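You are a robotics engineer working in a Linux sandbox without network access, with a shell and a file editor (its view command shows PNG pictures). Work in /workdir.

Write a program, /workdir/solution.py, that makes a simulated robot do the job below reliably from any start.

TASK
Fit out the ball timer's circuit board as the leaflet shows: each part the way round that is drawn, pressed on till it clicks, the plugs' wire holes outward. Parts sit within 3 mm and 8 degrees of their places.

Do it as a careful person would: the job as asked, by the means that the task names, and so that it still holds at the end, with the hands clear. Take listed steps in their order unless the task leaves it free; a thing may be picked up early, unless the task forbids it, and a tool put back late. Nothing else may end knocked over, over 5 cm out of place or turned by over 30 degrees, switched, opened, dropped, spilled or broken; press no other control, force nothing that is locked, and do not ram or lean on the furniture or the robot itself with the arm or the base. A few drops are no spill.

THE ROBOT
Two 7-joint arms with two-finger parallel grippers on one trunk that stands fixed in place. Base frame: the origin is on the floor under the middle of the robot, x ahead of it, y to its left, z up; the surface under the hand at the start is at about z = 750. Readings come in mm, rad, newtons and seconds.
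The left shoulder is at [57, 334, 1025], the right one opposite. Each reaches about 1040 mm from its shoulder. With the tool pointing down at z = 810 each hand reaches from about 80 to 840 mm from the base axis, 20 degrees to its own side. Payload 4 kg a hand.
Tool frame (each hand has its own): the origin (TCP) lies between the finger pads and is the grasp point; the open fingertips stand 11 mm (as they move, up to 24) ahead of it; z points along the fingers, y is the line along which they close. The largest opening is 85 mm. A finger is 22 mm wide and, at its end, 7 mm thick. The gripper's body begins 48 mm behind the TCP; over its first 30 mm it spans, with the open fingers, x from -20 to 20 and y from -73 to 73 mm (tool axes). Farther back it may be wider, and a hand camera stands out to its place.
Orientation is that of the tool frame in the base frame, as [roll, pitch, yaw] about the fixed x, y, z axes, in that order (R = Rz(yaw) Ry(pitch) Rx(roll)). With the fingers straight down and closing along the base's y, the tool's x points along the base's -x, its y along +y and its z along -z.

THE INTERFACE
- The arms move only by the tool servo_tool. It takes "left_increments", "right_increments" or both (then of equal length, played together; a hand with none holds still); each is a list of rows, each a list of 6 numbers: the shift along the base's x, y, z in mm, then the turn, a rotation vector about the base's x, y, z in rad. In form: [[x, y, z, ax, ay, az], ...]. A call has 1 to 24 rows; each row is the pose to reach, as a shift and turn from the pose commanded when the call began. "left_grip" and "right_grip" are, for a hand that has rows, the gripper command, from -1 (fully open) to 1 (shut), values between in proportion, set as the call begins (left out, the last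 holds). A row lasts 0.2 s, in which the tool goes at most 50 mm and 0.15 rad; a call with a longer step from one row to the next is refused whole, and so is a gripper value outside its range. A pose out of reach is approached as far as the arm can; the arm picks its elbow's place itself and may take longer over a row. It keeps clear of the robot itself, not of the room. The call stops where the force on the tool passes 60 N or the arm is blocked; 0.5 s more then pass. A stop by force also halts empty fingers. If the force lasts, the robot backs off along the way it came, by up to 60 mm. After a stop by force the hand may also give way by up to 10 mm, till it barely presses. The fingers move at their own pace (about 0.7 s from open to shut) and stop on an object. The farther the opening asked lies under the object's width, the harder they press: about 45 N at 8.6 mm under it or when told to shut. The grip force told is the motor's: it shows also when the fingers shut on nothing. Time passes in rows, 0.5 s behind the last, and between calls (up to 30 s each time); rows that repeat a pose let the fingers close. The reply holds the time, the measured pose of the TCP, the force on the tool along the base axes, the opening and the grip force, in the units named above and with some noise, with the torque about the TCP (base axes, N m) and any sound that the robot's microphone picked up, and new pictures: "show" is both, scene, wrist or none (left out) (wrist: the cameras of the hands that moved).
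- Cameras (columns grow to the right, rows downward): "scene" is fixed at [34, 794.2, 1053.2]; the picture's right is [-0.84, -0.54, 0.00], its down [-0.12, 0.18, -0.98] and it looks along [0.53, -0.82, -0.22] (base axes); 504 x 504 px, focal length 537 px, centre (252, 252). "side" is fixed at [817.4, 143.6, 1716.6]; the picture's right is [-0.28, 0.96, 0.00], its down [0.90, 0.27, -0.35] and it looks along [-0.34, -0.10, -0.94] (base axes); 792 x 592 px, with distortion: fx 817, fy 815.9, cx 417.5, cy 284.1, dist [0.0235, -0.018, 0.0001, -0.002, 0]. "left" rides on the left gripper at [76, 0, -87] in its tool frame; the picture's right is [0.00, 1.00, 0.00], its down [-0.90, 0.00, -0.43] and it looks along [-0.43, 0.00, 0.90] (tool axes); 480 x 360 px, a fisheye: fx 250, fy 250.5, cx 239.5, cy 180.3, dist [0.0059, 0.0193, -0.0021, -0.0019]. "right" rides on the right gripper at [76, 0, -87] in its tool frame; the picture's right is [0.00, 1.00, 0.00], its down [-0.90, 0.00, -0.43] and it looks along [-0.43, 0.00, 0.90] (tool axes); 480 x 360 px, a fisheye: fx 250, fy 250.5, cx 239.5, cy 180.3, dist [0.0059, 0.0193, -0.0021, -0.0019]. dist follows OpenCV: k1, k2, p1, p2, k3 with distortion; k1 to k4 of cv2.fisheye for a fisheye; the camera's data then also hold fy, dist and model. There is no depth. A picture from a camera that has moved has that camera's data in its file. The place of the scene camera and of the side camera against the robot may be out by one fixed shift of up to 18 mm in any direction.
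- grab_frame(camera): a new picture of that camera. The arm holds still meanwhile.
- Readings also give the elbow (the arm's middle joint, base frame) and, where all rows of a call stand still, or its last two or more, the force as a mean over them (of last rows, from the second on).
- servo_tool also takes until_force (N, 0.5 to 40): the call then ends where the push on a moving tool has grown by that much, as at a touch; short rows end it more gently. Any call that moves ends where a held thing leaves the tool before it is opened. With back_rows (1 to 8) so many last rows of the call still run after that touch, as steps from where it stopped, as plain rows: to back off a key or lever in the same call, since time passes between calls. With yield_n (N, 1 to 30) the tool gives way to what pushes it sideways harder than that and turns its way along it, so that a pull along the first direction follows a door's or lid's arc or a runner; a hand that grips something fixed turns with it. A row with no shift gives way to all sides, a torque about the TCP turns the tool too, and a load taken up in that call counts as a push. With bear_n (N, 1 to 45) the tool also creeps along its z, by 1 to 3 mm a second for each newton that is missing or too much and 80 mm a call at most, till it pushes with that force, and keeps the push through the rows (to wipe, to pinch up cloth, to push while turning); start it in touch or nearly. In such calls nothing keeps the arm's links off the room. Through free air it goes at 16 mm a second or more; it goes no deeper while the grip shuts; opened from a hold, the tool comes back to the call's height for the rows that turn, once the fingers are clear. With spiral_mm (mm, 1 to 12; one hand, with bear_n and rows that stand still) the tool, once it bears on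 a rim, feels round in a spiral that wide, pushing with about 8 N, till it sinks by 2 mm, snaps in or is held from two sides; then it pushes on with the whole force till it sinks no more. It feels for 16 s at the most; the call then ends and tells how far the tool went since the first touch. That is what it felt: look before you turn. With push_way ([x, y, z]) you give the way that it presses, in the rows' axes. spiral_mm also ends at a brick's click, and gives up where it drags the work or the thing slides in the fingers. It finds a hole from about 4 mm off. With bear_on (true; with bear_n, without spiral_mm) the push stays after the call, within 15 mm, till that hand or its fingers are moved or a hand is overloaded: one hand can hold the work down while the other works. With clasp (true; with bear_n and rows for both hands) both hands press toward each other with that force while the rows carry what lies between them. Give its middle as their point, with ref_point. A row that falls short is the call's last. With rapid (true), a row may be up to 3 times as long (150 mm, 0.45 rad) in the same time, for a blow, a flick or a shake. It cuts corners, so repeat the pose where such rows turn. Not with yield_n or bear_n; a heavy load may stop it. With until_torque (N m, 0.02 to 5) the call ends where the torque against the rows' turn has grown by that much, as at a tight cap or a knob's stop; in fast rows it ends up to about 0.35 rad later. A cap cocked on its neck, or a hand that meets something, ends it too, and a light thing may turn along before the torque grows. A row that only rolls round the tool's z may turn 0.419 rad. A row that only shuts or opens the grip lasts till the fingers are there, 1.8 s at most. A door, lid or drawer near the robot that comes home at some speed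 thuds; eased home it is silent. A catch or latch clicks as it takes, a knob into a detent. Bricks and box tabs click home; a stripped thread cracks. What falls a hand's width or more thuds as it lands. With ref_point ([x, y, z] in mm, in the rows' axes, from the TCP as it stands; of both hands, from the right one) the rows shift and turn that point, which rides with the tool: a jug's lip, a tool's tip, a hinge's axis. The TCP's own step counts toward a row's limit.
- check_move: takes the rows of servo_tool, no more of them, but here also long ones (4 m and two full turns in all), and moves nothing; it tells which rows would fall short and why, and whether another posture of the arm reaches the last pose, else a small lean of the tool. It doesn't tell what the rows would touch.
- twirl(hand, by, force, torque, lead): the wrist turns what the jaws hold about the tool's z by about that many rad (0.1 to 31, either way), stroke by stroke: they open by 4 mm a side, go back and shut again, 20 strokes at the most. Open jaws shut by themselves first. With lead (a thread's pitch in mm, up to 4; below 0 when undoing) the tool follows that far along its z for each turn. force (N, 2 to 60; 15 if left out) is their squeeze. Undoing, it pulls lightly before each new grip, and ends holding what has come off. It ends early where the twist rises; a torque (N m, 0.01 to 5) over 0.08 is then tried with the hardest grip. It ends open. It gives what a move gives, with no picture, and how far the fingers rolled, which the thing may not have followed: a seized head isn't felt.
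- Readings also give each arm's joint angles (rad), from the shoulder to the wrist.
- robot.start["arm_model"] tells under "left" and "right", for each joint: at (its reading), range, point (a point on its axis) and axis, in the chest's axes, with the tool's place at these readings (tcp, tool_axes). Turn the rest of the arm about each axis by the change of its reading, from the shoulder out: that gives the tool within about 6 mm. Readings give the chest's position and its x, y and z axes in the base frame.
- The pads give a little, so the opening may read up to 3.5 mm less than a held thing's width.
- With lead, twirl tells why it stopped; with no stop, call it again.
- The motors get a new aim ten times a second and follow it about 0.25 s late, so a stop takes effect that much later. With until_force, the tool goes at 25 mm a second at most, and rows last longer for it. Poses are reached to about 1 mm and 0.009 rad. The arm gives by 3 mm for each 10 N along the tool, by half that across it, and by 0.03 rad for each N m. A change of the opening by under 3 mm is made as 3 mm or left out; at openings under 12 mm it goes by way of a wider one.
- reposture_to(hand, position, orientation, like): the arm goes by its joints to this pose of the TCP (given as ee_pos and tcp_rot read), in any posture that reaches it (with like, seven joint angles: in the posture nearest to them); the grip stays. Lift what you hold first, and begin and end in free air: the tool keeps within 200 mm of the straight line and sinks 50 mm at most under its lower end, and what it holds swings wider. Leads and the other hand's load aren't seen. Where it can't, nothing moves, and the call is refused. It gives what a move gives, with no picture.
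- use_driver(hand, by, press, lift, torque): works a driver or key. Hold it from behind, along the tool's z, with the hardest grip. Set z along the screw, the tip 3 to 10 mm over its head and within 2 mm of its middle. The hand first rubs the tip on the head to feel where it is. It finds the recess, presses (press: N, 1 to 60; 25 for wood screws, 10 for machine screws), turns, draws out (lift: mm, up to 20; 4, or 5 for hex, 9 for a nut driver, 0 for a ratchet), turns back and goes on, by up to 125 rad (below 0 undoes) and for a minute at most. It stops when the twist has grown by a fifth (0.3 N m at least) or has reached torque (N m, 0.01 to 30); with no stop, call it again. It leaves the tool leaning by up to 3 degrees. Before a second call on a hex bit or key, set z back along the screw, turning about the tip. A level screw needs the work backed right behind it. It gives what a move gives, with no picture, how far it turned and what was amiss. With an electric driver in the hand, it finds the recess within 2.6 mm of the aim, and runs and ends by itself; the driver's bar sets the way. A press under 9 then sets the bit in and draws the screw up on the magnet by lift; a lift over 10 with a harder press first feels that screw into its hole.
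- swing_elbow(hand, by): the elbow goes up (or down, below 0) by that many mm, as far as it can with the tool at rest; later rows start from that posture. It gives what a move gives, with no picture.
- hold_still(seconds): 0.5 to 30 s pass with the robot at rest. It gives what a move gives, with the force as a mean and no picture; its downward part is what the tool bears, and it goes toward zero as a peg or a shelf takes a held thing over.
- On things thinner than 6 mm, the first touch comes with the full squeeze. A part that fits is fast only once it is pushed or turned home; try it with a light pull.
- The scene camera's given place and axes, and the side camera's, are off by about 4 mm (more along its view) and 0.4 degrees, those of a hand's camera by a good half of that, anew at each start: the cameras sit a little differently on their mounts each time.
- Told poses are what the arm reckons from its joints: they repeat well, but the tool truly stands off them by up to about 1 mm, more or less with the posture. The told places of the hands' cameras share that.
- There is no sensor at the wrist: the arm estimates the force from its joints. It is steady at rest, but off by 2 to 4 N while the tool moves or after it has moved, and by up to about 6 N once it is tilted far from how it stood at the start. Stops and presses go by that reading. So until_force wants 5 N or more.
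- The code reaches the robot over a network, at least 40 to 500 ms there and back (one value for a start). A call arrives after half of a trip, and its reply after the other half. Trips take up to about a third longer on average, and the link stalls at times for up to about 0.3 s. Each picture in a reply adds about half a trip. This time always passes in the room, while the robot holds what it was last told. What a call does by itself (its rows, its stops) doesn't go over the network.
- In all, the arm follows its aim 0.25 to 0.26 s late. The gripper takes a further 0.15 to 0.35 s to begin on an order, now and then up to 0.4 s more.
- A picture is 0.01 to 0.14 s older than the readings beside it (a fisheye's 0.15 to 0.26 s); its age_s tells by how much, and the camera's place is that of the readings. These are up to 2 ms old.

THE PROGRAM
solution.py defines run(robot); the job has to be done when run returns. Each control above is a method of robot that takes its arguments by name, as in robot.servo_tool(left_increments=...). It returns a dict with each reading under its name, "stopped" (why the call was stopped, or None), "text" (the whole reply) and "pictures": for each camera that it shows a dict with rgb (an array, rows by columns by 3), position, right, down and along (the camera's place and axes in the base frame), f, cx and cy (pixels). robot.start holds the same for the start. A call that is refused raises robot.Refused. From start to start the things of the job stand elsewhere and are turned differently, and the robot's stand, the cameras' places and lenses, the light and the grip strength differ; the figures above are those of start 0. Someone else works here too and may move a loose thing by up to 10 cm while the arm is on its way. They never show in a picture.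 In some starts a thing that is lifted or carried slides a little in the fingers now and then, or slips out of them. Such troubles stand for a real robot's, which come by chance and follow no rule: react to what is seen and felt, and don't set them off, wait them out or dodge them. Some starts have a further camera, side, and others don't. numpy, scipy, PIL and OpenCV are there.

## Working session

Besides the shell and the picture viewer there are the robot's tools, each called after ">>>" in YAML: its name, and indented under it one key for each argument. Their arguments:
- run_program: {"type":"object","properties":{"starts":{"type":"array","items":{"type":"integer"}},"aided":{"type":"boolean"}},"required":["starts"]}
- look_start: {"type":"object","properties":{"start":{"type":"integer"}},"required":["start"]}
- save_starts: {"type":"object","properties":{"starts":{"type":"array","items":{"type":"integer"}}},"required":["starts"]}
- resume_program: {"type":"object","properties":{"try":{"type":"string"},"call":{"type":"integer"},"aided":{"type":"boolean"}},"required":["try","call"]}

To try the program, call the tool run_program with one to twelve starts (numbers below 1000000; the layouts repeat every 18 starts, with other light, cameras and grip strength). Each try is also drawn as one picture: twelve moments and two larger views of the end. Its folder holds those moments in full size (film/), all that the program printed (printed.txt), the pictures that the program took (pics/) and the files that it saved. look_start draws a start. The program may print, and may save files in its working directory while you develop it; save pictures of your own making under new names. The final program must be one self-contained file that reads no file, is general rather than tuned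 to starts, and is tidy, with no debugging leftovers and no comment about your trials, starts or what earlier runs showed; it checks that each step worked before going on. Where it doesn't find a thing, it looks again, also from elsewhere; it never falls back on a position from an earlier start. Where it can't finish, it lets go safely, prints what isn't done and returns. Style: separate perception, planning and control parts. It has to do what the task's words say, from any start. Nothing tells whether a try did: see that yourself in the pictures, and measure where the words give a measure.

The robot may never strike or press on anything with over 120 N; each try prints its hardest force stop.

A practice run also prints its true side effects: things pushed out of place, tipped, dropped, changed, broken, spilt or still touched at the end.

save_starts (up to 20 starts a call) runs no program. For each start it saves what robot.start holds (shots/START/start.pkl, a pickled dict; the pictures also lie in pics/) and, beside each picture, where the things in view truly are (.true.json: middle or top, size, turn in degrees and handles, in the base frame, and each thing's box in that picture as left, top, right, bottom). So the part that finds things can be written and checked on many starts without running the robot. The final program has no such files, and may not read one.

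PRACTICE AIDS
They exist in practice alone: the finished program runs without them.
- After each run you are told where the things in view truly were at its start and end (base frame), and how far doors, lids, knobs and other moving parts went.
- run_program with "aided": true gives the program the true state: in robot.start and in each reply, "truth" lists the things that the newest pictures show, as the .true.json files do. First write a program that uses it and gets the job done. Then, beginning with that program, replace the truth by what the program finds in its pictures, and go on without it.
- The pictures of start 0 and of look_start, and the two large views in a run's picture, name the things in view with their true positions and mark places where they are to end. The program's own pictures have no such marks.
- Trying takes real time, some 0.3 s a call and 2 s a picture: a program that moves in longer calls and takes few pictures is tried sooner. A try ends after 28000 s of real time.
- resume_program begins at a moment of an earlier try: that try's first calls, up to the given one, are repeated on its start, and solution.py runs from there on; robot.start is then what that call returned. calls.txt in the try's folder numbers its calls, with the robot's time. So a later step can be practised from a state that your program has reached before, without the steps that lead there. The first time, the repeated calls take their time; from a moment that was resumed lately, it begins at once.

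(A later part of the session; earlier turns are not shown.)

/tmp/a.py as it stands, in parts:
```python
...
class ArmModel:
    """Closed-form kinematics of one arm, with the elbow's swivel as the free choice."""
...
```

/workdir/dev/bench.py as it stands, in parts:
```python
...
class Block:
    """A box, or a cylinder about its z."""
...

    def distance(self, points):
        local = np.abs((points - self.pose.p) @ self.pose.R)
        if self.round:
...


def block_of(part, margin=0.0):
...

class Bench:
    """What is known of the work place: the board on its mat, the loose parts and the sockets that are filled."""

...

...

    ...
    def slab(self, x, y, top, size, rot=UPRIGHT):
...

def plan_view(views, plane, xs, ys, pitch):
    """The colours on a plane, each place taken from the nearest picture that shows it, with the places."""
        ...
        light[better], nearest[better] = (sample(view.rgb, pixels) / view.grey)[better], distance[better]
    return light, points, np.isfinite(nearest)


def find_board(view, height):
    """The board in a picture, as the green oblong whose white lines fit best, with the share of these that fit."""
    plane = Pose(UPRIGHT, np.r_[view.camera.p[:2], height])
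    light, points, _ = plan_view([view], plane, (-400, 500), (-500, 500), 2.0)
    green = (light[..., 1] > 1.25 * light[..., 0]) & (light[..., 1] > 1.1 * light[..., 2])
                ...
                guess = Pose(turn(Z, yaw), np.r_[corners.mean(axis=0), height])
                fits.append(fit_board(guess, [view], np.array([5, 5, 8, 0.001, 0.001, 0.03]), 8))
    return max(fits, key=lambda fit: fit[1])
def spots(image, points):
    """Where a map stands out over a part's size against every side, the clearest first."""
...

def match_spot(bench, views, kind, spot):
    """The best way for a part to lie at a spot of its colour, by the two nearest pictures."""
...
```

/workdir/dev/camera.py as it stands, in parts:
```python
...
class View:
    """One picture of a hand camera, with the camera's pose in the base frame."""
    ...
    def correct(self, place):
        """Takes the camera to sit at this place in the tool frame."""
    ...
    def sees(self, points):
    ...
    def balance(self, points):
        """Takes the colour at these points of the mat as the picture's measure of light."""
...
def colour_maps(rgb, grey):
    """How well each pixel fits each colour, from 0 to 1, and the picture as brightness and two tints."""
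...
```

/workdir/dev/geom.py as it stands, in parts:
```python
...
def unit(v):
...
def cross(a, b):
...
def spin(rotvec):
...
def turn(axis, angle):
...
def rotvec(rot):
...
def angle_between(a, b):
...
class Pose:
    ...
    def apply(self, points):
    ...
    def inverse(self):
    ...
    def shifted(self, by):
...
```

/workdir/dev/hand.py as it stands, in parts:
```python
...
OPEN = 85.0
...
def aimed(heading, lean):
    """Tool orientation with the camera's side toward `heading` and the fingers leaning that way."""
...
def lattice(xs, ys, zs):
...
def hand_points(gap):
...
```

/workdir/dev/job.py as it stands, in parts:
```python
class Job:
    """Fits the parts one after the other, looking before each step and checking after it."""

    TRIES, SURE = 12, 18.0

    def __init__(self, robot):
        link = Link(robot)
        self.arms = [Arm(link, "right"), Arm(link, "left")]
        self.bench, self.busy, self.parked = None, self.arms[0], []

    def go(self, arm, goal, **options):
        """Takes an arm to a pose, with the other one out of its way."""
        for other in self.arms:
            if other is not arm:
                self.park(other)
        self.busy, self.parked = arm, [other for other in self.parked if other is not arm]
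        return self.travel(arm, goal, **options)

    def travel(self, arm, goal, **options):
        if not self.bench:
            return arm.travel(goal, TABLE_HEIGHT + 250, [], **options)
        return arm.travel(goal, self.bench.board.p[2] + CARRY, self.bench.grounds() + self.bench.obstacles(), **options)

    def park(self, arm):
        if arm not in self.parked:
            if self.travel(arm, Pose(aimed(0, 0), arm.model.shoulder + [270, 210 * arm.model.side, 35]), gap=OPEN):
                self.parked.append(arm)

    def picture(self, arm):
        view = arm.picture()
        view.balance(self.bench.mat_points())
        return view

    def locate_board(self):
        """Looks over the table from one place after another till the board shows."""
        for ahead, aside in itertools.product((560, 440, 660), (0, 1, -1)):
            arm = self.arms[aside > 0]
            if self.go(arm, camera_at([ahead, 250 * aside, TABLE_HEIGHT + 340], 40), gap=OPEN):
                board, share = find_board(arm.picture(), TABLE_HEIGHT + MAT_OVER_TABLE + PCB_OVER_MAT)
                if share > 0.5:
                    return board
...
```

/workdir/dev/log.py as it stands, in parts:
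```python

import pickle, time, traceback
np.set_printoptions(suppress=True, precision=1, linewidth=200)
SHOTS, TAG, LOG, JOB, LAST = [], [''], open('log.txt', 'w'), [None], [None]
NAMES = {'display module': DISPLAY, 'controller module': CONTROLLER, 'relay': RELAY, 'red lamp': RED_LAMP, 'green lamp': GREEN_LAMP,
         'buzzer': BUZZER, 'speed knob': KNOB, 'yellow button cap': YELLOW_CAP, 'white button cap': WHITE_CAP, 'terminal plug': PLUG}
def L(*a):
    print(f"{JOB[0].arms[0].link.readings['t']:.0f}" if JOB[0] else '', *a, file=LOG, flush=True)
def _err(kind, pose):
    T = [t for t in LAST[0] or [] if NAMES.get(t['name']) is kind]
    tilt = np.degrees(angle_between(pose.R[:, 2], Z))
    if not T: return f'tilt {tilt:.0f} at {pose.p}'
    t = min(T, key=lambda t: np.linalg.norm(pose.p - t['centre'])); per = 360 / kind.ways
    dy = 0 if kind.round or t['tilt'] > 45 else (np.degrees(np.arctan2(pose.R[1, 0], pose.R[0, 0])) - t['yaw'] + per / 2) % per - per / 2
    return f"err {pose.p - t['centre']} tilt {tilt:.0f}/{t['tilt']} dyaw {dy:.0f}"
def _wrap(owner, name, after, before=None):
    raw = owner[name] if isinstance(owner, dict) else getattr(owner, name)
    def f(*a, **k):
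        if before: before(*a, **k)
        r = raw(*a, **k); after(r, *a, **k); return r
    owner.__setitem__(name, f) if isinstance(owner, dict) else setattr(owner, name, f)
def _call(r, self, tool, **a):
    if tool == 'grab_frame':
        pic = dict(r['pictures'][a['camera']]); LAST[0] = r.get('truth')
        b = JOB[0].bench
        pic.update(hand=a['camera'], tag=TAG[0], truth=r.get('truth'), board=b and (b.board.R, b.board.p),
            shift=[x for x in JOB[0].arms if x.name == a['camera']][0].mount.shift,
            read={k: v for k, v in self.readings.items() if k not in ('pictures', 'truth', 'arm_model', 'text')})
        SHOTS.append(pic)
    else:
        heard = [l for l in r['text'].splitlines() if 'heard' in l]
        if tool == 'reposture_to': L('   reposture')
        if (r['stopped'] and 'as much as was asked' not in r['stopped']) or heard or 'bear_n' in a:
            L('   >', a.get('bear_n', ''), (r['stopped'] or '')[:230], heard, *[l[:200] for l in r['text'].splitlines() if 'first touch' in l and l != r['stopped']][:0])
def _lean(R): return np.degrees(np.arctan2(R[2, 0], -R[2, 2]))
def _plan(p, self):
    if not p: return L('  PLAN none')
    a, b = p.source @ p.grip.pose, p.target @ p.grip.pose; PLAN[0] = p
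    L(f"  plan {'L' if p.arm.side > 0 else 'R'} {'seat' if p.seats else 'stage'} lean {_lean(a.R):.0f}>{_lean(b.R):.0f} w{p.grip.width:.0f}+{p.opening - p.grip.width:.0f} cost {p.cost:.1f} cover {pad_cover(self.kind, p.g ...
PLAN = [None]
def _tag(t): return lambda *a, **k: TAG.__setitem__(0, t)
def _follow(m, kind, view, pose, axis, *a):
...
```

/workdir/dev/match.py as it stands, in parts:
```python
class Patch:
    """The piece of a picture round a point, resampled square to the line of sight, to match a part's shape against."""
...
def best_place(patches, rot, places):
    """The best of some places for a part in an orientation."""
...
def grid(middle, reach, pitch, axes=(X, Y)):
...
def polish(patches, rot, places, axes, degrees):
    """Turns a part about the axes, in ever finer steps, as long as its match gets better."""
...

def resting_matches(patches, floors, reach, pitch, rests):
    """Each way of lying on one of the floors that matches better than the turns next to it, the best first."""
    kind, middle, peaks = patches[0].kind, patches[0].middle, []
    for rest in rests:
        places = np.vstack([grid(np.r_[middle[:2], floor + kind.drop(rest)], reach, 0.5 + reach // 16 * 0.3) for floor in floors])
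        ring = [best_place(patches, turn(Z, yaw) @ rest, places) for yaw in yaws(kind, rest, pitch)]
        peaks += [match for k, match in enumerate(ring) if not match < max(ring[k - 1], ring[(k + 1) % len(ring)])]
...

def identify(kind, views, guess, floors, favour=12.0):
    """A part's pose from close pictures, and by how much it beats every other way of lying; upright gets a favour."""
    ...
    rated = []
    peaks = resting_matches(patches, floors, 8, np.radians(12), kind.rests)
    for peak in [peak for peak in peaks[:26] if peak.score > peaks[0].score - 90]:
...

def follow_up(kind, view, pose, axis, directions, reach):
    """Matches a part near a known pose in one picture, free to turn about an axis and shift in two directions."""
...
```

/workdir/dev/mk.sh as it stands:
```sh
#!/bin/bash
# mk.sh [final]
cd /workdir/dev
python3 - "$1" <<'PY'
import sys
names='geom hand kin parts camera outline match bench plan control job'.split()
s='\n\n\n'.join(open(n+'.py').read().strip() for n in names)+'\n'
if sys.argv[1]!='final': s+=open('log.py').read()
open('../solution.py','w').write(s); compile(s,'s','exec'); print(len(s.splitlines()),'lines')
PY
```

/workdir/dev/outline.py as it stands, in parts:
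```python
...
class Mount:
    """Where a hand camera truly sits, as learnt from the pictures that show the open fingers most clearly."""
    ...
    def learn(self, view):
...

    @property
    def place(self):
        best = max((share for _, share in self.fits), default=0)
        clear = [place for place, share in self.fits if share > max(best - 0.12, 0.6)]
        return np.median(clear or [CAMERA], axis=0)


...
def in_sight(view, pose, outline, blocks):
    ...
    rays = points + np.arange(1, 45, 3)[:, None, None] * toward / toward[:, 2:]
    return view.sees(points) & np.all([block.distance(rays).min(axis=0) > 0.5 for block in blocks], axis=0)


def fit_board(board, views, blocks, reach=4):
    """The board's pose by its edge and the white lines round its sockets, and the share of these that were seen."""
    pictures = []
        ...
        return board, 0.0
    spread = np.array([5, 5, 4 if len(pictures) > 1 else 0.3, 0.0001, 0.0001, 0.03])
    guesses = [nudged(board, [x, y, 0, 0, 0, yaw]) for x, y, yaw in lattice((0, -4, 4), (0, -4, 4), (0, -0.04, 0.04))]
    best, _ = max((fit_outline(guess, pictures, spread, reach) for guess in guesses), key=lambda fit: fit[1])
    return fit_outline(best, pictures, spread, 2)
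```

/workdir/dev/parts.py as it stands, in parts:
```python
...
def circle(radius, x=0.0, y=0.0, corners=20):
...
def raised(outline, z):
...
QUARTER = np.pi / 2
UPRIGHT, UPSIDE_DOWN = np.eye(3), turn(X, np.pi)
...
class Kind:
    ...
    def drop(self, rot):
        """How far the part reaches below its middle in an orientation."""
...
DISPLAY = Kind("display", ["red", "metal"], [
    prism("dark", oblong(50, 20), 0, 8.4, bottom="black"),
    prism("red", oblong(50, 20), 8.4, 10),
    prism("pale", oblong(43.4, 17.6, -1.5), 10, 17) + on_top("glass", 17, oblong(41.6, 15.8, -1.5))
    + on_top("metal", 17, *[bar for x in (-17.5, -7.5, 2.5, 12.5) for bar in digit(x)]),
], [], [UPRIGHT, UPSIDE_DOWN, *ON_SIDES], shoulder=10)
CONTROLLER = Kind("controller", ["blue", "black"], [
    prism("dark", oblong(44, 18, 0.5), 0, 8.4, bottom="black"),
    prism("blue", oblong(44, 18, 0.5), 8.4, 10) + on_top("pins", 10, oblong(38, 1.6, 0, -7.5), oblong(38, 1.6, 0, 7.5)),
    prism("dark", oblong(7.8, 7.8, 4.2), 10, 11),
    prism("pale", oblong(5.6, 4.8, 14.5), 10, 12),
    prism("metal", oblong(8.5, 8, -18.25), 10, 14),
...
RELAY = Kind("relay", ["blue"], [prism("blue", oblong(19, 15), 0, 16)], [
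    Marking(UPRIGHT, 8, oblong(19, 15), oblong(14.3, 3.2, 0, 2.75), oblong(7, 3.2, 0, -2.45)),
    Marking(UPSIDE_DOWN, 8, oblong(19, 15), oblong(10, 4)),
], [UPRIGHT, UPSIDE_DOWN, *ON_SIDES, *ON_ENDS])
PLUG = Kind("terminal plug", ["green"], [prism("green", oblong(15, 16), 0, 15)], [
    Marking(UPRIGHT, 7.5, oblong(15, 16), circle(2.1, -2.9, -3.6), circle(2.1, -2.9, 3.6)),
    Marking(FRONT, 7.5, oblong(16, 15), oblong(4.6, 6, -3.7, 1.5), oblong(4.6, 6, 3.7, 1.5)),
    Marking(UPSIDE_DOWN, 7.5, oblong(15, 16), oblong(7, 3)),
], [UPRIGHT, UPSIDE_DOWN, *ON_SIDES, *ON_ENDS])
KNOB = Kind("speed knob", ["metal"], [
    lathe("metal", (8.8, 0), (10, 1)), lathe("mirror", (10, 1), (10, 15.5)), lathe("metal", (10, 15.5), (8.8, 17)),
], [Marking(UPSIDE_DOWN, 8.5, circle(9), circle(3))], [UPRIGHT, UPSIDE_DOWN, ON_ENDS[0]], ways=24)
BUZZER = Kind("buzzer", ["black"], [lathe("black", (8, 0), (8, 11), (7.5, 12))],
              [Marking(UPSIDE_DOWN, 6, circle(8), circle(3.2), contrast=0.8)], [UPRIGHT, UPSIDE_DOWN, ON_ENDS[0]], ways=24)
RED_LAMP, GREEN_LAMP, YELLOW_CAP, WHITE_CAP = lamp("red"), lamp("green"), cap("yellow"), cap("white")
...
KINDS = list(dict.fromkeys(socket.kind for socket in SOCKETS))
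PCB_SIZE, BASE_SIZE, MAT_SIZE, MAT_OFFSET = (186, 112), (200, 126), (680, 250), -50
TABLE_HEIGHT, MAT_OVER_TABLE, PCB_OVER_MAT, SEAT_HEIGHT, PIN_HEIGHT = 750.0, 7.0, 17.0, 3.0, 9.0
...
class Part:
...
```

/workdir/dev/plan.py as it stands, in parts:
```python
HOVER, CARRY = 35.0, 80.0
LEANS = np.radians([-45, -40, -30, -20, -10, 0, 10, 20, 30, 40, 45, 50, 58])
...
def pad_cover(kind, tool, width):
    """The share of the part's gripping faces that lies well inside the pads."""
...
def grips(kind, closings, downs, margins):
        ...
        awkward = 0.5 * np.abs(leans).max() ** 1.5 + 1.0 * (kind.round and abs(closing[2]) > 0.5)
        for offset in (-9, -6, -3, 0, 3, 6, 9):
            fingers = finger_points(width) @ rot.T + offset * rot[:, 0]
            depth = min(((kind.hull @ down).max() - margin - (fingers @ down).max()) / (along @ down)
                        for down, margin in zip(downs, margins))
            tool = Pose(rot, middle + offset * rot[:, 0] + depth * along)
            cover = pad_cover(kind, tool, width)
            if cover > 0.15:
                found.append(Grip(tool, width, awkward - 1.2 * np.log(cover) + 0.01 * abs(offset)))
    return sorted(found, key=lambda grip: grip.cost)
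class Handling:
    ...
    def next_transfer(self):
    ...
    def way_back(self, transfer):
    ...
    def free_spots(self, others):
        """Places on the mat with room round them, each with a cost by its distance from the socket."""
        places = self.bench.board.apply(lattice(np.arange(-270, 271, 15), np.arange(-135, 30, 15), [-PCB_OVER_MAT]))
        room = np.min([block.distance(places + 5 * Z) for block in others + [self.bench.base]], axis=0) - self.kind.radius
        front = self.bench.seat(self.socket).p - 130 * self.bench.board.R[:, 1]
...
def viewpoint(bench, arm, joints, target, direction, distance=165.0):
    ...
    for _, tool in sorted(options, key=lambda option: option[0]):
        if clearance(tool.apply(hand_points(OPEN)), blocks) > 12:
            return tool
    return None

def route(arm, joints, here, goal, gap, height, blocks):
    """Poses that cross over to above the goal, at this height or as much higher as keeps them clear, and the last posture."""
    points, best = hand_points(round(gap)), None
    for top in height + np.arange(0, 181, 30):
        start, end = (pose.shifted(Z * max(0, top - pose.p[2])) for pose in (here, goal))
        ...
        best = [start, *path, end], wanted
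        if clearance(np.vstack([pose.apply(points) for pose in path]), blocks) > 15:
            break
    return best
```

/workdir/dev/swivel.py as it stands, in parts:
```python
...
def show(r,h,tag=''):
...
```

View /tmp/s.png

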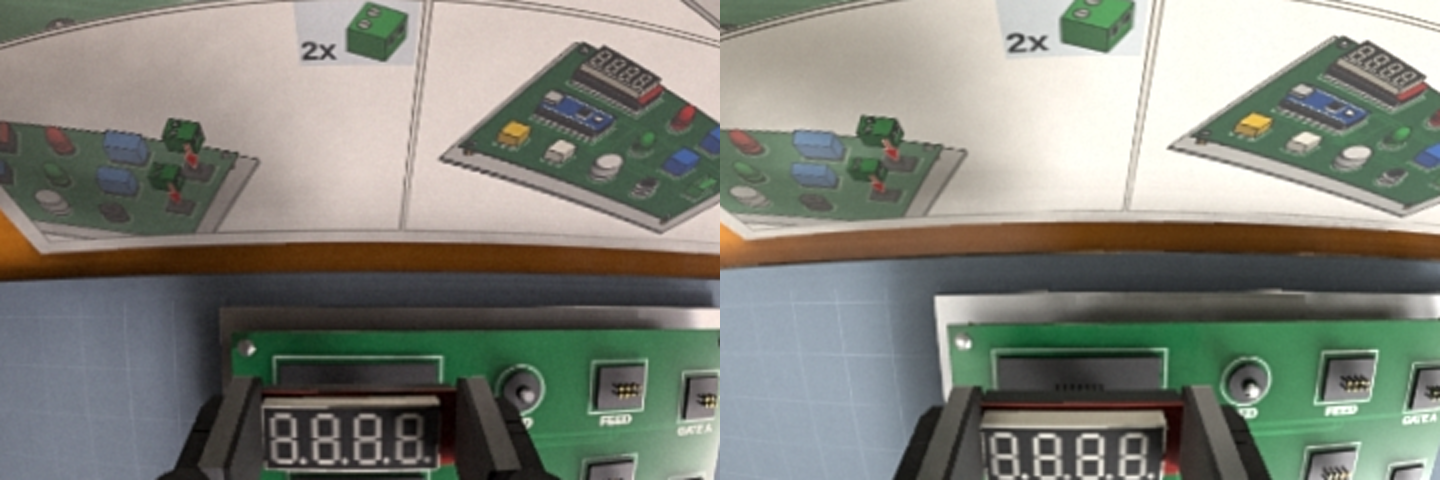

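```bash
cd /workdir/dev; cp -r /workdir/dev /tmp/dev_v1; python3 - <<'EOF'
def edit(name, *pairs):
    s=open(name).read()
    for a,b in pairs:
        assert s.count(a)==1,(name,a,s.count(a))
        s=s.replace(a,b)
    open(name,'w').write(s)

edit('outline.py',
 ('''def fit_board(board, views, blocks, reach=4):
    """The board's pose by its edge and the white lines round its sockets, and the share of these that were seen."""''',
  '''def fit_board(board, views, blocks, rise):
    """The board's pose by its edge and the white lines round its sockets, and the share of these that were seen.

    `rise` tells how far its height may be off."""'''),
 ('4 if len(pictures) > 1 else 0.3','rise'),
 ('spread, reach) for guess in guesses','spread, 4) for guess in guesses'))

edit('match.py',
 ('''def resting_matches(patches, floors, reach, pitch, rests):
    """Each way of lying on one of the floors that matches better than the turns next to it, the best first."""
    kind, middle, peaks = patches[0].kind, patches[0].middle, []
    for rest in rests:
        places = np.vstack([grid(np.r_[middle[:2], floor + kind.drop(rest)], reach, 0.5 + reach // 16 * 0.3) for floor in floors])
''','''def resting_matches(patches, bench, reach, pitch, rests):
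    """Each way of lying on the bench that matches better than the turns next to it, the best first."""
    kind, peaks = patches[0].kind, []
    for rest in rests:
        places = bench.places(patches[0].middle, reach, kind.drop(rest))
'''),
 ('def identify(kind, views, guess, floors, favour=12.0):','def identify(kind, views, guess, bench, favour):'),
 ('resting_matches(patches, floors, 8,','resting_matches(patches, bench, 8,'))
s=open('match.py').read()
s=s[:s.index('def follow_up')]+'''def match_near(kind, view, pose, directions, reach):
    """Matches a part near a known pose in one picture, free to shift in these directions."""
    return best_place([Patch(view, pose.p, kind, reach + 3)], pose.R, grid(pose.p, reach, 0.25, directions))


def still_there(part, view):
    match = match_near(part.kind, view, part.pose, (X, Y), 6)
    return match.share > 0.45 * part.quality and np.linalg.norm(match.pose.p - part.pose.p) < 3.5


def slide_in_hand(part, view):
    """How far a held part shows off the place where it was gripped."""
    across = unit(cross(view.tool.R[:, 1], part.pose.p - view.camera.p))
    return match_near(part.kind, view, part.pose, [across], 6).pose.p - part.pose.p
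'''
open('match.py','w').write(s)

s=open('bench.py').read()
a=s.index('class Bench'); b=s.index('def plan_view')
s=s[:a]+'''def slab(frame, x, y, top, size, rot=UPRIGHT):
    """A box with the middle of its top at a point of a frame."""
    return Block(frame @ Pose(rot, np.array([x, y, top]) - rot[:, 2] * size[2] / 2), np.array(size) / 2)


def distances(points, blocks):
    return np.min([block.distance(points) for block in blocks], axis=0)


def clearance(points, blocks):
    return distances(points, blocks).min() if blocks else np.inf


class Bench:
    """What is known of the work place: the mat, the board that may shift on it, the loose parts and the filled sockets."""

    PARTS_AREA = (-480, 480), (-188, 80)

    def __init__(self, board):
        self.frame, self.board, self.loose, self.filled = board, board, [], []

    def seat(self, socket):
        """The pose of a part that is home in its socket."""
        return self.board @ Pose(UPRIGHT, np.array([socket.x, socket.y, SEAT_HEIGHT + socket.kind.size[2] / 2]))

    @property
    def mat(self):
        return slab(self.frame, 0, MAT_OFFSET, -PCB_OVER_MAT, (*MAT_SIZE, 100))

    @property
    def base(self):
        return slab(self.board, 0, 0, 0, (*BASE_SIZE, 100))

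    @property
    def table(self):
        return slab(self.frame, 0, 213, -PCB_OVER_MAT - MAT_OVER_TABLE, (2000, 800, 100))

    def grounds(self):
        return [self.table, self.mat, self.base]

    def seated(self):
        return [block_of(Part(socket.kind, self.seat(socket))) for socket in self.filled]

    def fittings(self):
        """What stands on the board: the seated parts, and the feet and pins of the empty sockets."""
        return self.seated() + [slab(self.board, socket.x, socket.y, top, (*(share * socket.kind.size[:2]), top))
                                for socket in SOCKETS if socket not in self.filled
                                for share, top in ((0.95, SEAT_HEIGHT), (0.5, PIN_HEIGHT))]

    def obstacles(self, but=None):
        """The blocks that a hand has to keep off, with the leaflet as a slope and what stands behind it as one box."""
        leaflet = slab(self.frame, 0, 283, 276, (2000, 722, 300), turn(X, np.arctan(1.5)))
        clutter = slab(self.frame, 0, 325, 100, (2000, 400, 200))
        loose = [block_of(part, 1.5) for part in self.likely_parts() if part is not but]
        return [leaflet, clutter] + self.fittings() + loose

    def places(self, near, reach, drop):
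        """Where, near a point, the middle of a part can be that reaches `drop` below its middle."""
        flat = grid(near * [1, 1, 0], reach, 0.5 if reach < 12 else 0.8)
        floors = set()
        for point in flat.mean(axis=0) + raised(circle(15), self.table.pose.p[2] + 25):
            floors.add(max([block.top for block in self.grounds() if block.distance(point) < 0], default=self.table.top))
        fittings = [block for block in self.fittings() if block.distance(np.r_[near[:2], self.base.top]) < reach + 12]
        floors |= {round(block.top) for block in fittings} | {self.base.top + 6 for _ in fittings}
        places = np.vstack([flat + Z * (floor + drop) for floor in floors])
        room = distances(places, self.grounds() + fittings)
        return places[room >= min(4, room.max())]

    def wanted(self, kind):
        return sum(socket.kind is kind and socket not in self.filled for socket in SOCKETS)

    def candidates(self, kind):
        return sorted((part for part in self.loose if part.kind is kind), key=lambda part: -part.quality)

    def likely_parts(self):
        """The loose parts that are taken for real: the clear finds, and the best of each kind that is still wanted."""
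        return [part for kind in KINDS for rank, part in enumerate(self.candidates(kind))
                if rank < self.wanted(kind) or part.quality > 0.45]

    def follow_board(self, views, rise, hiding=()):
        """Takes the board's pose from these pictures; False where they don't show it about where it was."""
        board, share = fit_board(self.board, views, self.seated() + list(hiding), rise)
        if share > 0.55:
            self.board = board
        return share > 0.55

    def update(self, views, area, fallen=None):
        """Replaces what is known of the loose parts in an area by what these pictures show.

        A part of the kind `fallen` is sought on the board as well."""
        def hidden(part):
            return not any(view.sees(part.pose.p + raised(circle(8, corners=6), 0)).all() for view in views)

        found = find_parts(self, views, area, fallen)
        kept = [part for part in self.loose if hidden(part) or not self.within(part.pose.p, area, -4)]
        self.loose = found + [part for part in kept if all(block_of(new).distance(part.pose.p) > 4 for new in found)]

    def within(self, point, area, margin=0.0):
        return all(low - margin < value < high + margin for value, (low, high) in zip(self.frame.inverse().apply(point), area))

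    def area_round(self, point, reach):
        return [np.clip([value - reach, value + reach], *limits)
                for value, limits in zip(self.frame.inverse().apply(point), self.PARTS_AREA)]

    def mat_points(self):
        points = self.mat.pose.apply(lattice(np.linspace(-330, 330, 45), np.linspace(-118, 118, 18), [50]))
        return points[self.base.distance(points) > 15]


'''+s[b:]
a=s.index('def match_spot')
s=s[:a]+'''def match_spot(bench, views, kind, spot, reach):
    """The best way for a part to lie near a spot, by the two nearest pictures; None where none shows the spot."""
    seeing = [view for view in views if view.sees(spot + raised(circle(8, corners=6), 0)).all()]
    seeing.sort(key=lambda view: np.linalg.norm(view.camera.p - spot))
    if not seeing:
        return None
    patches = [Patch(view, spot, kind, reach + 8) for view in seeing[:2]]
    on_board = bench.base.distance(spot) < 10
    peaks = resting_matches(patches[:1 + on_board], bench, reach, 3.5 / kind.radius, kind.rests[:3])
    return max(polish(patches, peak.pose.R, grid(peak.pose.p, 3 - 2 * on_board, 1, (X, Y, Z)), [Z], [3]) for peak in peaks[:3])


def matches_by_colour(bench, views, area):
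    """The (match, kind) at each spot beside the board that has the colour of a part that is still wanted."""
    light, points, _ = plan_view(views, bench.frame.shifted(-Z * 8), *np.add(area, (-30, 30)), 1.0)
    maps, _ = colour_maps(light, 1.0)
    beside_board = (bench.base.distance(points) > 4).astype(np.float32)
    for kind in filter(bench.wanted, KINDS):
        showing = np.max([maps[colour] for colour in kind.colours], axis=0) * beside_board
        for spot in [spot for spot in spots(showing, points) if bench.within(spot, area, 6)][:7]:
            match = match_spot(bench, views, kind, spot, kind.radius if kind.radius > 20 else 8)
            if match and match.share > 0.1:
                yield match, kind


def matches_on_board(bench, views, area, kind):
    """The (match, kind) of the best place on the board for a part that may have fallen on it."""
    tiles = bench.board.apply(lattice(np.arange(-90, 91, 30), np.arange(-45, 46, 30), [9]))
    matches = [match_spot(bench, views, kind, tile, 16) for tile in tiles if bench.within(tile, area, 15)]
    return [(match, kind) for match in sorted(filter(None, matches))[-1:] if match.share > 0.25]


def find_parts(bench, views, area, fallen):
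    """The loose parts in an area of the bench; where two would overlap, the better match counts."""
    found = [*matches_by_colour(bench, views, area), *(matches_on_board(bench, views, area, fallen) if fallen else ())]
    parts = []
    for match, kind in sorted(found, key=lambda entry: entry[0], reverse=True):
        part = Part(kind, match.pose, match.share)
        if bench.within(part.pose.p, area) and all(block_of(other).distance(part.pose.p) > 4 for other in parts):
            parts.append(part)
    return parts
'''
s=s.replace('''    def distance(self, points):
        local''','''    @property
    def top(self):
        return self.pose.p[2] + self.half[2]

    def distance(self, points):
        local''')
s=s.replace('''def find_board(view, height):
    """The board in a picture, as the green oblong whose white lines fit best, with the share of these that fit."""''','''def find_board(view, height):
    """The board in a picture, as the green oblong whose lines fit best, with the share of these that fit."""''')
s=s.replace("fit_board(guess, [view], np.array([5, 5, 8, 0.001, 0.001, 0.03]), 8)","fit_board(guess, [view], [], 8)")
s=s.replace("    return light, points, np.isfinite(nearest)","    return light, points").replace("light, points, _ = plan_view","light, points = plan_view")
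open('bench.py','w').write(s)
edit('outline.py',('''    return view.sees(points) & np.all([block.distance(rays).min(axis=0) > 0.5 for block in blocks], axis=0)''',
'''    return view.sees(points) & np.all([block.distance(rays).min(axis=0) > 0.5 for block in blocks], axis=0)'''))

edit('plan.py',
 ('HOVER, CARRY = 35.0, 80.0','HOVER, CARRY = 35.0, 80.0'),
 ('''        for offset in (-9, -6, -3, 0, 3, 6, 9):
''','''        for offset, higher in itertools.product((-9, -6, -3, 0, 3, 6, 9), (0, 3, 6)):
'''),
 ('''            depth = min(((kind.hull @ down).max() - margin - (fingers @ down).max()) / (along @ down)
                        for down, margin in zip(downs, margins))
''','''            depth = min(((kind.hull @ down).max() - margin - (fingers @ down).max()) / (along @ down)
                        for down, margin in zip(downs, margins)) - higher
'''),
 ('0.01 * abs(offset)))','0.01 * abs(offset) + 0.05 * higher))'),
 ('places = self.bench.board.apply(lattice','places = self.bench.frame.apply(lattice'),
 ('''room = np.min([block.distance(places + 5 * Z) for block in others + [self.bench.base]], axis=0) - self.kind.radius''',
  '''room = distances(places + 5 * Z, others + [self.bench.base]) - self.kind.radius'''),
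 ('''def route(arm, joints, here, goal, gap, height, blocks):
    """Poses that cross over to above the goal, at this height or as much higher as keeps them clear, and the last posture."""
    points, best = hand_points(round(gap)), None
    for top in height + np.arange(0, 181, 30):''','''def aims(goal, slide):
    """The tool poses at which a part may meet its pins, the likeliest first, where it seems to have slid in the fingers."""
    along = unit(cross(goal.R[:, 1], Z))
    seen = -slide @ along * (0.5 if np.linalg.norm(slide) < 1.5 else 1.0)
    offsets = np.array([[seen + 2.4 * (a + b % 2 / 2), 2.1 * b] for a in range(-4, 5) for b in (-1, 0, 1)])
    doubts = np.minimum(np.hypot(*((offsets - [seen, 0]) * [1, 1.5]).T), 1.5 + np.hypot(*(offsets * [1, 1.5]).T))
    return [goal.shifted(a * along + b * goal.R[:, 1]) for a, b in offsets[np.argsort(doubts, kind="stable")[:7]]]


def route(arm, joints, here, goal, points, height, blocks):
    """Poses that cross over to above the goal, at this height or as much higher as keeps the points of the hand clear.

    Also gives the posture wanted there; None where the goal is out of reach."""
    best = None
    for top in height + np.array([0, 10, 20, 35, 60, 90, 120, 150, 180]):'''),
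 ('blocks) > 15:\n            break','blocks) > 12:\n            break'))

open('control.py','w').write('''class Dropped(Exception):
    """The fingers have shut: the part that they held is gone."""


class Link:
    """The robot with its latest readings, and the number of clicks that it has heard."""

    def __init__(self, robot):
        self.robot, self.readings, self.clicks = robot, robot.start, 0

    def call(self, tool, **arguments):
        reply = getattr(self.robot, tool)(**arguments)
        if "t" in reply:
            self.readings = reply
        self.clicks += sum("heard" in line and ("snap" in line or "click" in line) for line in reply["text"].splitlines())
        return reply


class Arm:
    """Moves one arm, its gripper and its camera."""

    STILL = [[0.0] * 6]

    def __init__(self, link, name):
        start = link.robot.start
        self.link, self.name, self.mount, self.load = link, name, Mount(), None
        self.model = ArmModel(start["arm_model"][name], np.array(start["chest position"]), start["chest axes"])

    def read(self, what):
        return np.array(self.link.readings[self.name + "_" + what], float)

    @property
    def pose(self):
        return Pose(Rotation.from_euler("xyz", self.read("tcp_rot")).as_matrix(), self.read("ee_pos"))

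    @property
    def gap(self):
        return float(self.read("finger_gap"))

    @property
    def joints(self):
        return self.read("joint angles")

    def call(self, tool, **arguments):
        reply = self.link.call(tool, **arguments)
        if self.load is not None and self.gap < 5:
            self.load = None
            raise Dropped
        return reply

    def servo(self, rows, gap=None, **options):
        options[self.name + "_increments"] = np.asarray(rows, float).tolist()
        if gap is not None:
            options[self.name + "_grip"] = float(np.clip(1 - 2 * gap / OPEN, -1, 1))
        return self.call("servo_tool", **options)

    def open_to(self, gap):
        self.load = None
        self.servo(self.STILL, gap)

    def grasp(self, width, outline):
        """Shuts the fingers; True where they stop on a part of that width, with its outline in the tool frame."""
        self.servo(self.STILL, 0)
        self.load = outline if self.holds(width) else None
        return self.load is not None

    def holds(self, width):
        return abs(self.gap - width) < 3.5 and self.read("grip_force") > 5

    def follow(self, path, step=45.0, **options):
        """Goes through poses in straight steps; False where the arm stopped or fell short."""
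        poses = [self.pose]
        for goal in path:
            last = poses[-1]
            shift, swing = goal.p - last.p, rotvec(goal.R @ last.R.T)
            count = int(np.ceil(max(np.linalg.norm(shift) / step, np.linalg.norm(swing) / 0.125)))
            if np.linalg.norm(shift) + 100 * np.linalg.norm(swing) > 0.2:
                poses += [Pose(spin(swing * k) @ last.R, last.p + shift * k) for k in np.linspace(0, 1, count + 1)[1:]]
        poses = poses[1:] or poses
        for first in range(0, len(poses), 20):
            here = self.pose
            rows = [np.r_[pose.p - here.p, rotvec(pose.R @ here.R.T)] for pose in poses[first:first + 20]]
            catching_up = int(max(np.linalg.norm(rows[0][:3]) / 49, np.linalg.norm(rows[0][3:]) / 0.148))
            if catching_up > 3:
                return False
            rows[:1] = np.linspace(0, rows[0], catching_up + 2)[1:]
            if self.servo(rows + rows[-1:], **options)["stopped"]:
                return False
        return self.is_at(path[-1], 4)

    def is_at(self, goal, within):
        here = self.pose
        return np.linalg.norm(here.p - goal.p) < within and np.linalg.norm(rotvec(here.R @ goal.R.T)) < within / 100

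    def move(self, goal, **options):
        return self.follow([goal], **options)

    def lift(self, by, step=10.0):
        return self.move(self.pose.shifted(Z * by), step=step)

    def reposture(self, goal, joints):
        try:
            self.call("reposture_to", hand=self.name, position=goal.p.tolist(), like=joints.tolist(),
                      orientation=Rotation.from_matrix(goal.R).as_euler("xyz").tolist())
        except self.link.robot.Refused:
            return False
        return self.is_at(goal, 4)

    def travel(self, goal, level, blocks):
        """Crosses over things at a level to the goal, in a comfortable posture; an empty hand opens on the way."""
        if self.load is None:
            points, height, gap = hand_points(OPEN), level + CARRY, OPEN
        else:
            points, height, gap = np.vstack([hand_points(round(self.gap)), self.load]), level + 45, None
        planned = route(self.model, self.joints, self.pose, goal, points, height, blocks)
        if not planned:
            return False
        path, wanted = planned
        arrived = self.follow(path, gap=gap)
        if self.link.readings["stopped"]:
            return False
        if not arrived or np.abs(self.joints - wanted).max() > 1.0:
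            free = level + CARRY + 50
            self.lift(max(0, free - self.pose.p[2]), step=45)
            ends = (path[-1].shifted(Z * max(0, top - path[-1].p[2])) for top in (free, level + CARRY))
            arrived = any(self.reposture(end, wanted) for end in ends) or arrived
        return arrived and (self.is_at(goal, 2) or self.move(goal))

    def picture(self):
        view = View(self.call("grab_frame", camera=self.name)["pictures"][self.name], self.pose, self.gap)
        self.mount.learn(view)
        return view.correct(self.mount.place)

    def touch_down(self, goal, beyond):
        """Sinks to a pose and up to a little beyond it, slowly at the end; tells how far over it the tool met something."""
        if self.move(goal.shifted(Z * 5), step=5, until_force=8):
            self.move(goal.shifted(-Z * beyond), step=1, until_force=5)
        return self.pose.p[2] - goal.p[2] if self.link.readings["stopped"] else None

    def press(self, force):
        """Bears straight down and tells the tool's height under that force."""
        self.servo(self.STILL * 2, bear_n=force, push_way=[0, 0, -1])
        return self.pose.p[2]

    def push_home(self, goal):
        """Sets a held part on its pins and presses, hard only where it gives; True at the click, else it is lifted off."""
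        clicks, over = self.link.clicks, goal.shifted(Z * (PIN_HEIGHT - SEAT_HEIGHT))
        self.move(over.shifted(Z * 7), step=5, until_force=8)
        self.touch_down(over, 4)
        resting = self.press(8)
        if self.link.clicks == clicks:
            pressed = self.press(19)
            if self.link.clicks == clicks and pressed < max(resting - 1.2, over.p[2] - 2):
                self.press(36)
        if self.link.clicks == clicks:
            self.lift(max(over.p[2] + 7 - self.pose.p[2], 5), step=5)
        return self.link.clicks > clicks
''')

open('job.py','w').write('''class Job:
    """Fits the parts one after the other, looking before each step and checking after it."""

    TRIES, SEARCHES, SURE, REAL = 14, 3, 18.0, 0.3

    def __init__(self, robot):
        link = Link(robot)
        self.arms = [Arm(link, "right"), Arm(link, "left")]
        self.bench, self.busy, self.parked = None, self.arms[0], []

    def go(self, arm, goal):
        """Takes an arm to a pose, with the other one out of its way."""
        for other in self.arms:
            if other is not arm:
                self.park(other)
        self.busy, self.parked = arm, [other for other in self.parked if other is not arm]
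        return self.travel(arm, goal)

    def travel(self, arm, goal):
        if not self.bench:
            return arm.travel(goal, TABLE_HEIGHT + 170, [])
        return arm.travel(goal, self.bench.base.top, self.bench.grounds() + self.bench.obstacles())

    def park(self, arm):
        rest = Pose(aimed(0, 0), arm.model.shoulder + [270, 210 * arm.model.side, 35])
        if arm not in self.parked and self.travel(arm, rest):
            self.parked.append(arm)

    def picture(self, arm):
        view = arm.picture()
        view.balance(self.bench.mat_points())
        return view

    def nearer_arm(self, place):
        return self.busy if self.busy.model.side * place[1] > -100 else self.arms[int(place[1] > 0)]

    def look(self, arm, target, azimuth, slant):
        """A list with the close picture of a point from one side, or an empty one where the camera can't get there."""
        direction = turn(Z, azimuth) @ turn(Y, np.radians(slant)) @ Z
        tool = viewpoint(self.bench, arm.model, arm.joints, target, direction)
        return [self.picture(arm)] if tool and self.go(arm, tool) else []

    def look_twice(self, arm, target):
        return self.look(arm, target, QUARTER, 22) + self.look(arm, target, -QUARTER, 22)

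    def locate_board(self):
        """Looks over the table from one place after another till the board shows; None where it doesn't."""
        for ahead, aside in itertools.product((560, 440, 660), (0, 1, -1)):
            arm = self.arms[aside > 0]
            if self.go(arm, camera_at([ahead, 250 * aside, TABLE_HEIGHT + 340], 40)):
                board, share = find_board(arm.picture(), TABLE_HEIGHT + MAT_OVER_TABLE + PCB_OVER_MAT)
                if share > 0.5:
                    return board
        return None

    def survey(self, round_):
        """Pictures the whole mat from above, each round from other places, and takes the board's pose from them."""
        shots, (back, height) = [], ((-70, 275), (-100, 235), (-40, 235))[round_ % 3]
        for arm in sorted(self.arms, key=lambda arm: arm is not self.busy):
            for aside in (60, 190, 320)[::1 if arm is self.busy else -1]:
                place = self.bench.frame.apply([-arm.model.side * (aside + 30 * (round_ % 3)), back, height])
                if self.go(arm, camera_at(place, 25)):
                    shots.append((arm, self.picture(arm)))
        views = [view.correct(arm.mount.place) for arm, view in shots]
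        if not self.bench.follow_board(views, 4):
            self.bench.board = self.locate_board() or self.bench.board
        return views

    def search(self, kind, round_):
        """Looks for a part that has gone missing, all over the mat and from close by on the board."""
        views = self.survey(round_)
        for x in (-50, 50):
            place = self.bench.board.apply([x, 0, 0])
            views += self.look_twice(self.nearer_arm(place), place)
        self.bench.update(views, self.bench.PARTS_AREA, kind)

    def inspect(self, part, mishap):
        """Looks at a part and its neighbours from close by, from more sides while in doubt; None if it isn't there.

        After a mishap it may lie any way up, and on the board."""
        bench, kind, place = self.bench, part.kind, part.pose.p
        arm, favour = self.nearer_arm(place), 0 if mishap else 12
        views = self.look_twice(arm, place)
        bench.loose.remove(part)
        if views:
            bench.update(views, bench.area_round(place, 65), kind if mishap else None)
        near = [other for other in bench.candidates(kind) if np.linalg.norm(other.pose.p - place) < 25]
        if not views or not near:
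            return None
        bench.loose.remove(near[0])
        part = identify(kind, views, near[0].pose.p, bench, favour)
        side = max(part.pose.R.T, key=lambda axis: np.hypot(axis[0], axis[1]))
        for azimuth in np.arctan2(side[1], side[0]) + QUARTER * np.array([0, 2, 1, 3]):
            if part.margin < self.SURE and part.quality > self.REAL:
                views += self.look(arm, part.pose.p, azimuth, 48)
                part = identify(kind, views, part.pose.p, bench, favour)
        if part.quality < self.REAL:
            return None
        bench.loose.append(part)
        return part

    def pick(self, arm, part, transfer):
        """Takes a part up after a last look at it; False, with the hand open and raised, where that fails."""
        grip, goal = transfer.grip, transfer.source @ transfer.grip.pose
        if not (self.go(arm, goal.shifted(Z * HOVER)) and still_there(part, self.picture(arm))):
            return False
        arm.open_to(transfer.opening)
        met = arm.touch_down(goal, 0)
        if met is None or met < 3:
            if met is not None:
                arm.lift(0.8)
            if not arm.grasp(grip.width, grip.pose.inverse().apply(part.kind.hull)):
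                arm.open_to(transfer.opening)
        arm.lift(HOVER)
        return arm.load is not None

    def put_down(self, arm, part, target, grip):
        """Sets a held part on the mat and lets go of it."""
        goal = target @ grip.pose
        if not self.go(arm, goal.shifted(Z * 25)):
            goal = Pose(arm.pose.R, np.r_[arm.pose.p[:2], goal.p[2]])
        arm.touch_down(goal, 8)
        arm.lift(0.5)
        self.let_go(arm, part, grip)

    def let_go(self, arm, part, grip):
        """Opens the fingers, draws them up and takes the part to lie under them."""
        held = arm.pose @ grip.pose.inverse()
        part.pose, part.quality = Pose(held.R, np.r_[held.p[:2], self.bench.mat.top + 9]), 1.0
        arm.open_to(grip.width + 9)
        arm.lift(HOVER)

    def seat(self, arm, part, transfer):
        """Presses a held part on to its socket till it clicks and lets go; False, still holding it, where it doesn't."""
        bench, grip = self.bench, transfer.grip
        on_board = bench.board.inverse() @ transfer.target @ grip.pose
        if not (self.go(arm, (bench.board @ on_board).shifted(Z * 25)) and arm.holds(grip.width)):
            return False
        view, held = self.picture(arm), Part(part.kind, arm.pose @ grip.pose.inverse())
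        if not bench.follow_board([view], 0.3, [block_of(held, 1)]):
            return False
        clicked = any(arm.push_home(aim) for aim in aims(bench.board @ on_board, slide_in_hand(held, view)))
        if clicked:
            arm.open_to(grip.width + 7)
        arm.lift(HOVER)
        return clicked

    def handle(self, part, socket):
        """Makes a part's next move toward a socket; False after a mishap."""
        bench = self.bench
        handling = Handling(bench, [arm.model for arm in self.arms], self.busy.model, part, socket)
        transfer = handling.next_transfer()
        if not transfer:
            bench.loose.remove(part)
            return False
        arm = next(arm for arm in self.arms if arm.model is transfer.arm)
        try:
            if not self.pick(arm, part, transfer):
                return False
            if not transfer.seats:
                self.put_down(arm, part, transfer.target, transfer.grip)
                return True
            if self.seat(arm, part, transfer):
                bench.loose.remove(part)
                bench.filled.append(socket)
                return True
            self.put_down(arm, part, handling.way_back(transfer), transfer.grip)
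            bench.board = self.locate_board() or bench.board
        except Dropped:
            self.let_go(arm, part, transfer.grip)
        return False

    def fit(self, socket):
        """Gets a part of the right kind on to a socket, by way of the mat where it has to be turned or handed over."""
        bench, searches, mishap = self.bench, 0, False
        for _ in range(self.TRIES):
            candidates = bench.candidates(socket.kind)
            if socket in bench.filled or not candidates and searches == self.SEARCHES:
                return
            if candidates:
                part = self.inspect(candidates[0], mishap)
                mishap |= not (part and self.handle(part, socket))
            else:
                searches, mishap = searches + 1, True
                self.search(socket.kind, searches)

    def fit_all(self):
        board = self.locate_board()
        if not board:
            return
        self.bench = bench = Bench(board)
        views = self.survey(0)
        bench.frame = bench.board
        bench.update(views, bench.PARTS_AREA)
        for socket in SOCKETS * 2:
            self.fit(socket)

    def withdraw(self):
        """Sets down what a hand still holds and takes both hands clear."""
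        for arm in self.arms:
            try:
                if arm.load is not None:
                    arm.load = None
                    arm.touch_down(Pose(arm.pose.R, np.r_[arm.pose.p[:2], self.bench.table.top + 25]), 8)
                    arm.open_to(arm.gap + 9)
                    arm.lift(HOVER)
                self.park(arm)
            except arm.link.robot.Refused as refusal:
                print(f"The {arm.name} hand could not be taken clear: {refusal}")

    def report(self):
        missing = [socket for socket in SOCKETS if not self.bench or socket not in self.bench.filled]
        for socket in missing:
            print(f"Not done: the {socket.kind.name} at {socket.label}.")
        if not missing:
            print("All parts are fitted.")


def run(robot):
    job = Job(robot)
    try:
        job.fit_all()
    except robot.Refused as refusal:
        print(f"Stopped, as the robot refused a call: {refusal}")
    job.withdraw()
    job.report()
''')

open('log.py','w').write('''

import pickle, time, traceback
np.set_printoptions(suppress=True, precision=1, linewidth=200)
SHOTS, TAG, LOG, JOB, LAST, PLAN = [], [''], open('log.txt', 'w'), [None], [None], [None]
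NAMES = {'display module': DISPLAY, 'controller module': CONTROLLER, 'relay': RELAY, 'red lamp': RED_LAMP, 'green lamp': GREEN_LAMP,
         'buzzer': BUZZER, 'speed knob': KNOB, 'yellow button cap': YELLOW_CAP, 'white button cap': WHITE_CAP, 'terminal plug': PLUG}
def V(v): return '[' + ' '.join(f'{x:.1f}' if abs(x) < 50 else f'{x:.0f}' for x in v) + ']'
def L(*a):
    print(f"{JOB[0].arms[0].link.readings['t']:.0f}" if JOB[0] else '', *[V(x) if isinstance(x, np.ndarray) else x for x in a], file=LOG, flush=True)
def _err(kind, pose):
    T = [t for t in LAST[0] or [] if NAMES.get(t['name']) is kind]
    tilt = np.degrees(angle_between(pose.R[:, 2], Z))
    if not T: return f'tilt {tilt:.0f} at {V(pose.p)}'
    t = min(T, key=lambda t: np.linalg.norm(pose.p - t['centre'])); per = 360 / kind.ways
    dy = 0 if kind.round or t['tilt'] > 45 else (np.degrees(np.arctan2(pose.R[1, 0], pose.R[0, 0])) - t['yaw'] + per / 2) % per - per / 2
    return f"err {V(pose.p - t['centre'])} t{tilt:.0f}/{t['tilt']} y{dy:.0f}"
def _wrap(owner, name, after, before=None):
    raw = owner[name] if isinstance(owner, dict) else getattr(owner, name)
    def f(*a, **k):
        if before: before(*a, **k)
        r = raw(*a, **k); after(r, *a, **k); return r
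    owner.__setitem__(name, f) if isinstance(owner, dict) else setattr(owner, name, f)
CALLS = [0]
def _call(r, self, tool, **a):
    CALLS[0] += 1
    LAST[0] = r.get('truth') or LAST[0]
    if tool == 'grab_frame':
        pic = dict(r['pictures'][a['camera']]); b = JOB[0].bench
        pic.update(hand=a['camera'], tag=TAG[0], truth=r.get('truth'), call=CALLS[0], board=b and (b.board.R, b.board.p), frame=b and (b.frame.R, b.frame.p),
            filled=b and [SOCKETS.index(s) for s in b.filled], place=[x for x in JOB[0].arms if x.name == a['camera']][0].mount.place,
            read={k: v for k, v in self.readings.items() if k not in ('pictures', 'truth', 'arm_model', 'text')})
        SHOTS.append(pic)
    else:
        heard = [l for l in r['text'].splitlines() if 'heard' in l and l != 'heard: snap']
        if (r['stopped'] and 'as much as was asked' not in r['stopped']) or heard:
            L('   STOP', f'c{CALLS[0]}', tool, (r['stopped'] or '')[:130], *heard)
def _lean(R): return np.degrees(np.arctan2(R[2, 0], -R[2, 2]))
def _plan(p, self):
    if not p: return L('  PLAN NONE')
    a, b = p.source @ p.grip.pose, p.target @ p.grip.pose; PLAN[0] = p
    L(f"  plan c{CALLS[0]} {'L' if p.arm.side > 0 else 'R'} {'seat' if p.seats else 'stage'} lean {_lean(a.R):.0f}>{_lean(b.R):.0f} w{p.grip.width:.0f}+{p.opening - p.grip.width:.0f} cost {p.cost:.1f} cover {pad_cover(self.kind, p.grip.pose, p.grip.width):.2f}")
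def _tag(t): return lambda *a, **k: TAG.__setitem__(0, t)
def _near(m, kind, view, pose, *a):
    L(f"   {TAG[0]} #{len(SHOTS) - 1} q {m.share:.2f} moved", (m.pose.p - pose.p) @ view.tool.R, *([] if TAG[0] == 'pick' or not LAST[0] else ['was', _err(kind, pose)]))
    SHOTS[-1].update(kind=kind.name, expect=(pose.R, pose.p))
def _board(r, board, views, *a):
    T = [t for t in LAST[0] or [] if t['name'] == 'timer circuit board']
    L(f"   board {r[1]:.2f} yaw {np.degrees(np.arctan2(r[0].R[1, 0], r[0].R[0, 0])):.1f}", 'err' if T else 'at', r[0].p - ([*T[0]['centre'][:2], 774] if T else 0))
PRESS = []
def _home(r, self, goal):
    L('   home', r, 'z', np.array(PRESS) - goal.p[2], 'xy', ((self.pose.p - goal.p) @ goal.R)[:2] if r else '', *([_err(PLAN[0].kind, Pose(UPRIGHT, goal.p))] * 0)); PRESS.clear()
def _list(r, self, views, area, fallen=None):
    SHOTS[-1].update(update=(len(views), np.array(area), fallen and fallen.name))
    if len(views) > 3 or fallen: L('  loose', f'#{len(SHOTS) - 1}', *[f'{p.kind.name[:5]}{p.quality:.2f}' + (V(p.pose.p) if p.kind is fallen else '') for p in self.loose if len(views) > 3 or p.kind is fallen])
G = globals()
_wrap(Link, 'call', _call)
_wrap(Handling, 'next_transfer', _plan)
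_wrap(G, 'identify', lambda p, kind, views, *a: L(f"  ident #{len(SHOTS) - 1} n{len(views)} q {p.quality:.2f} m {p.margin:.0f}", _err(kind, p.pose)))
_wrap(G, 'match_near', _near)
_wrap(G, 'fit_board', _board)
_wrap(Bench, 'update', _list)
_wrap(Job, 'fit', lambda r, self, s: s in self.bench.filled or L('FAILED', s.label), lambda self, s: s in self.bench.filled or L('==', s.label))
_wrap(Job, 'survey', lambda *a: 0, _tag('survey'))
_wrap(Job, 'search', lambda *a: 0, lambda *a: L('  SEARCH'))
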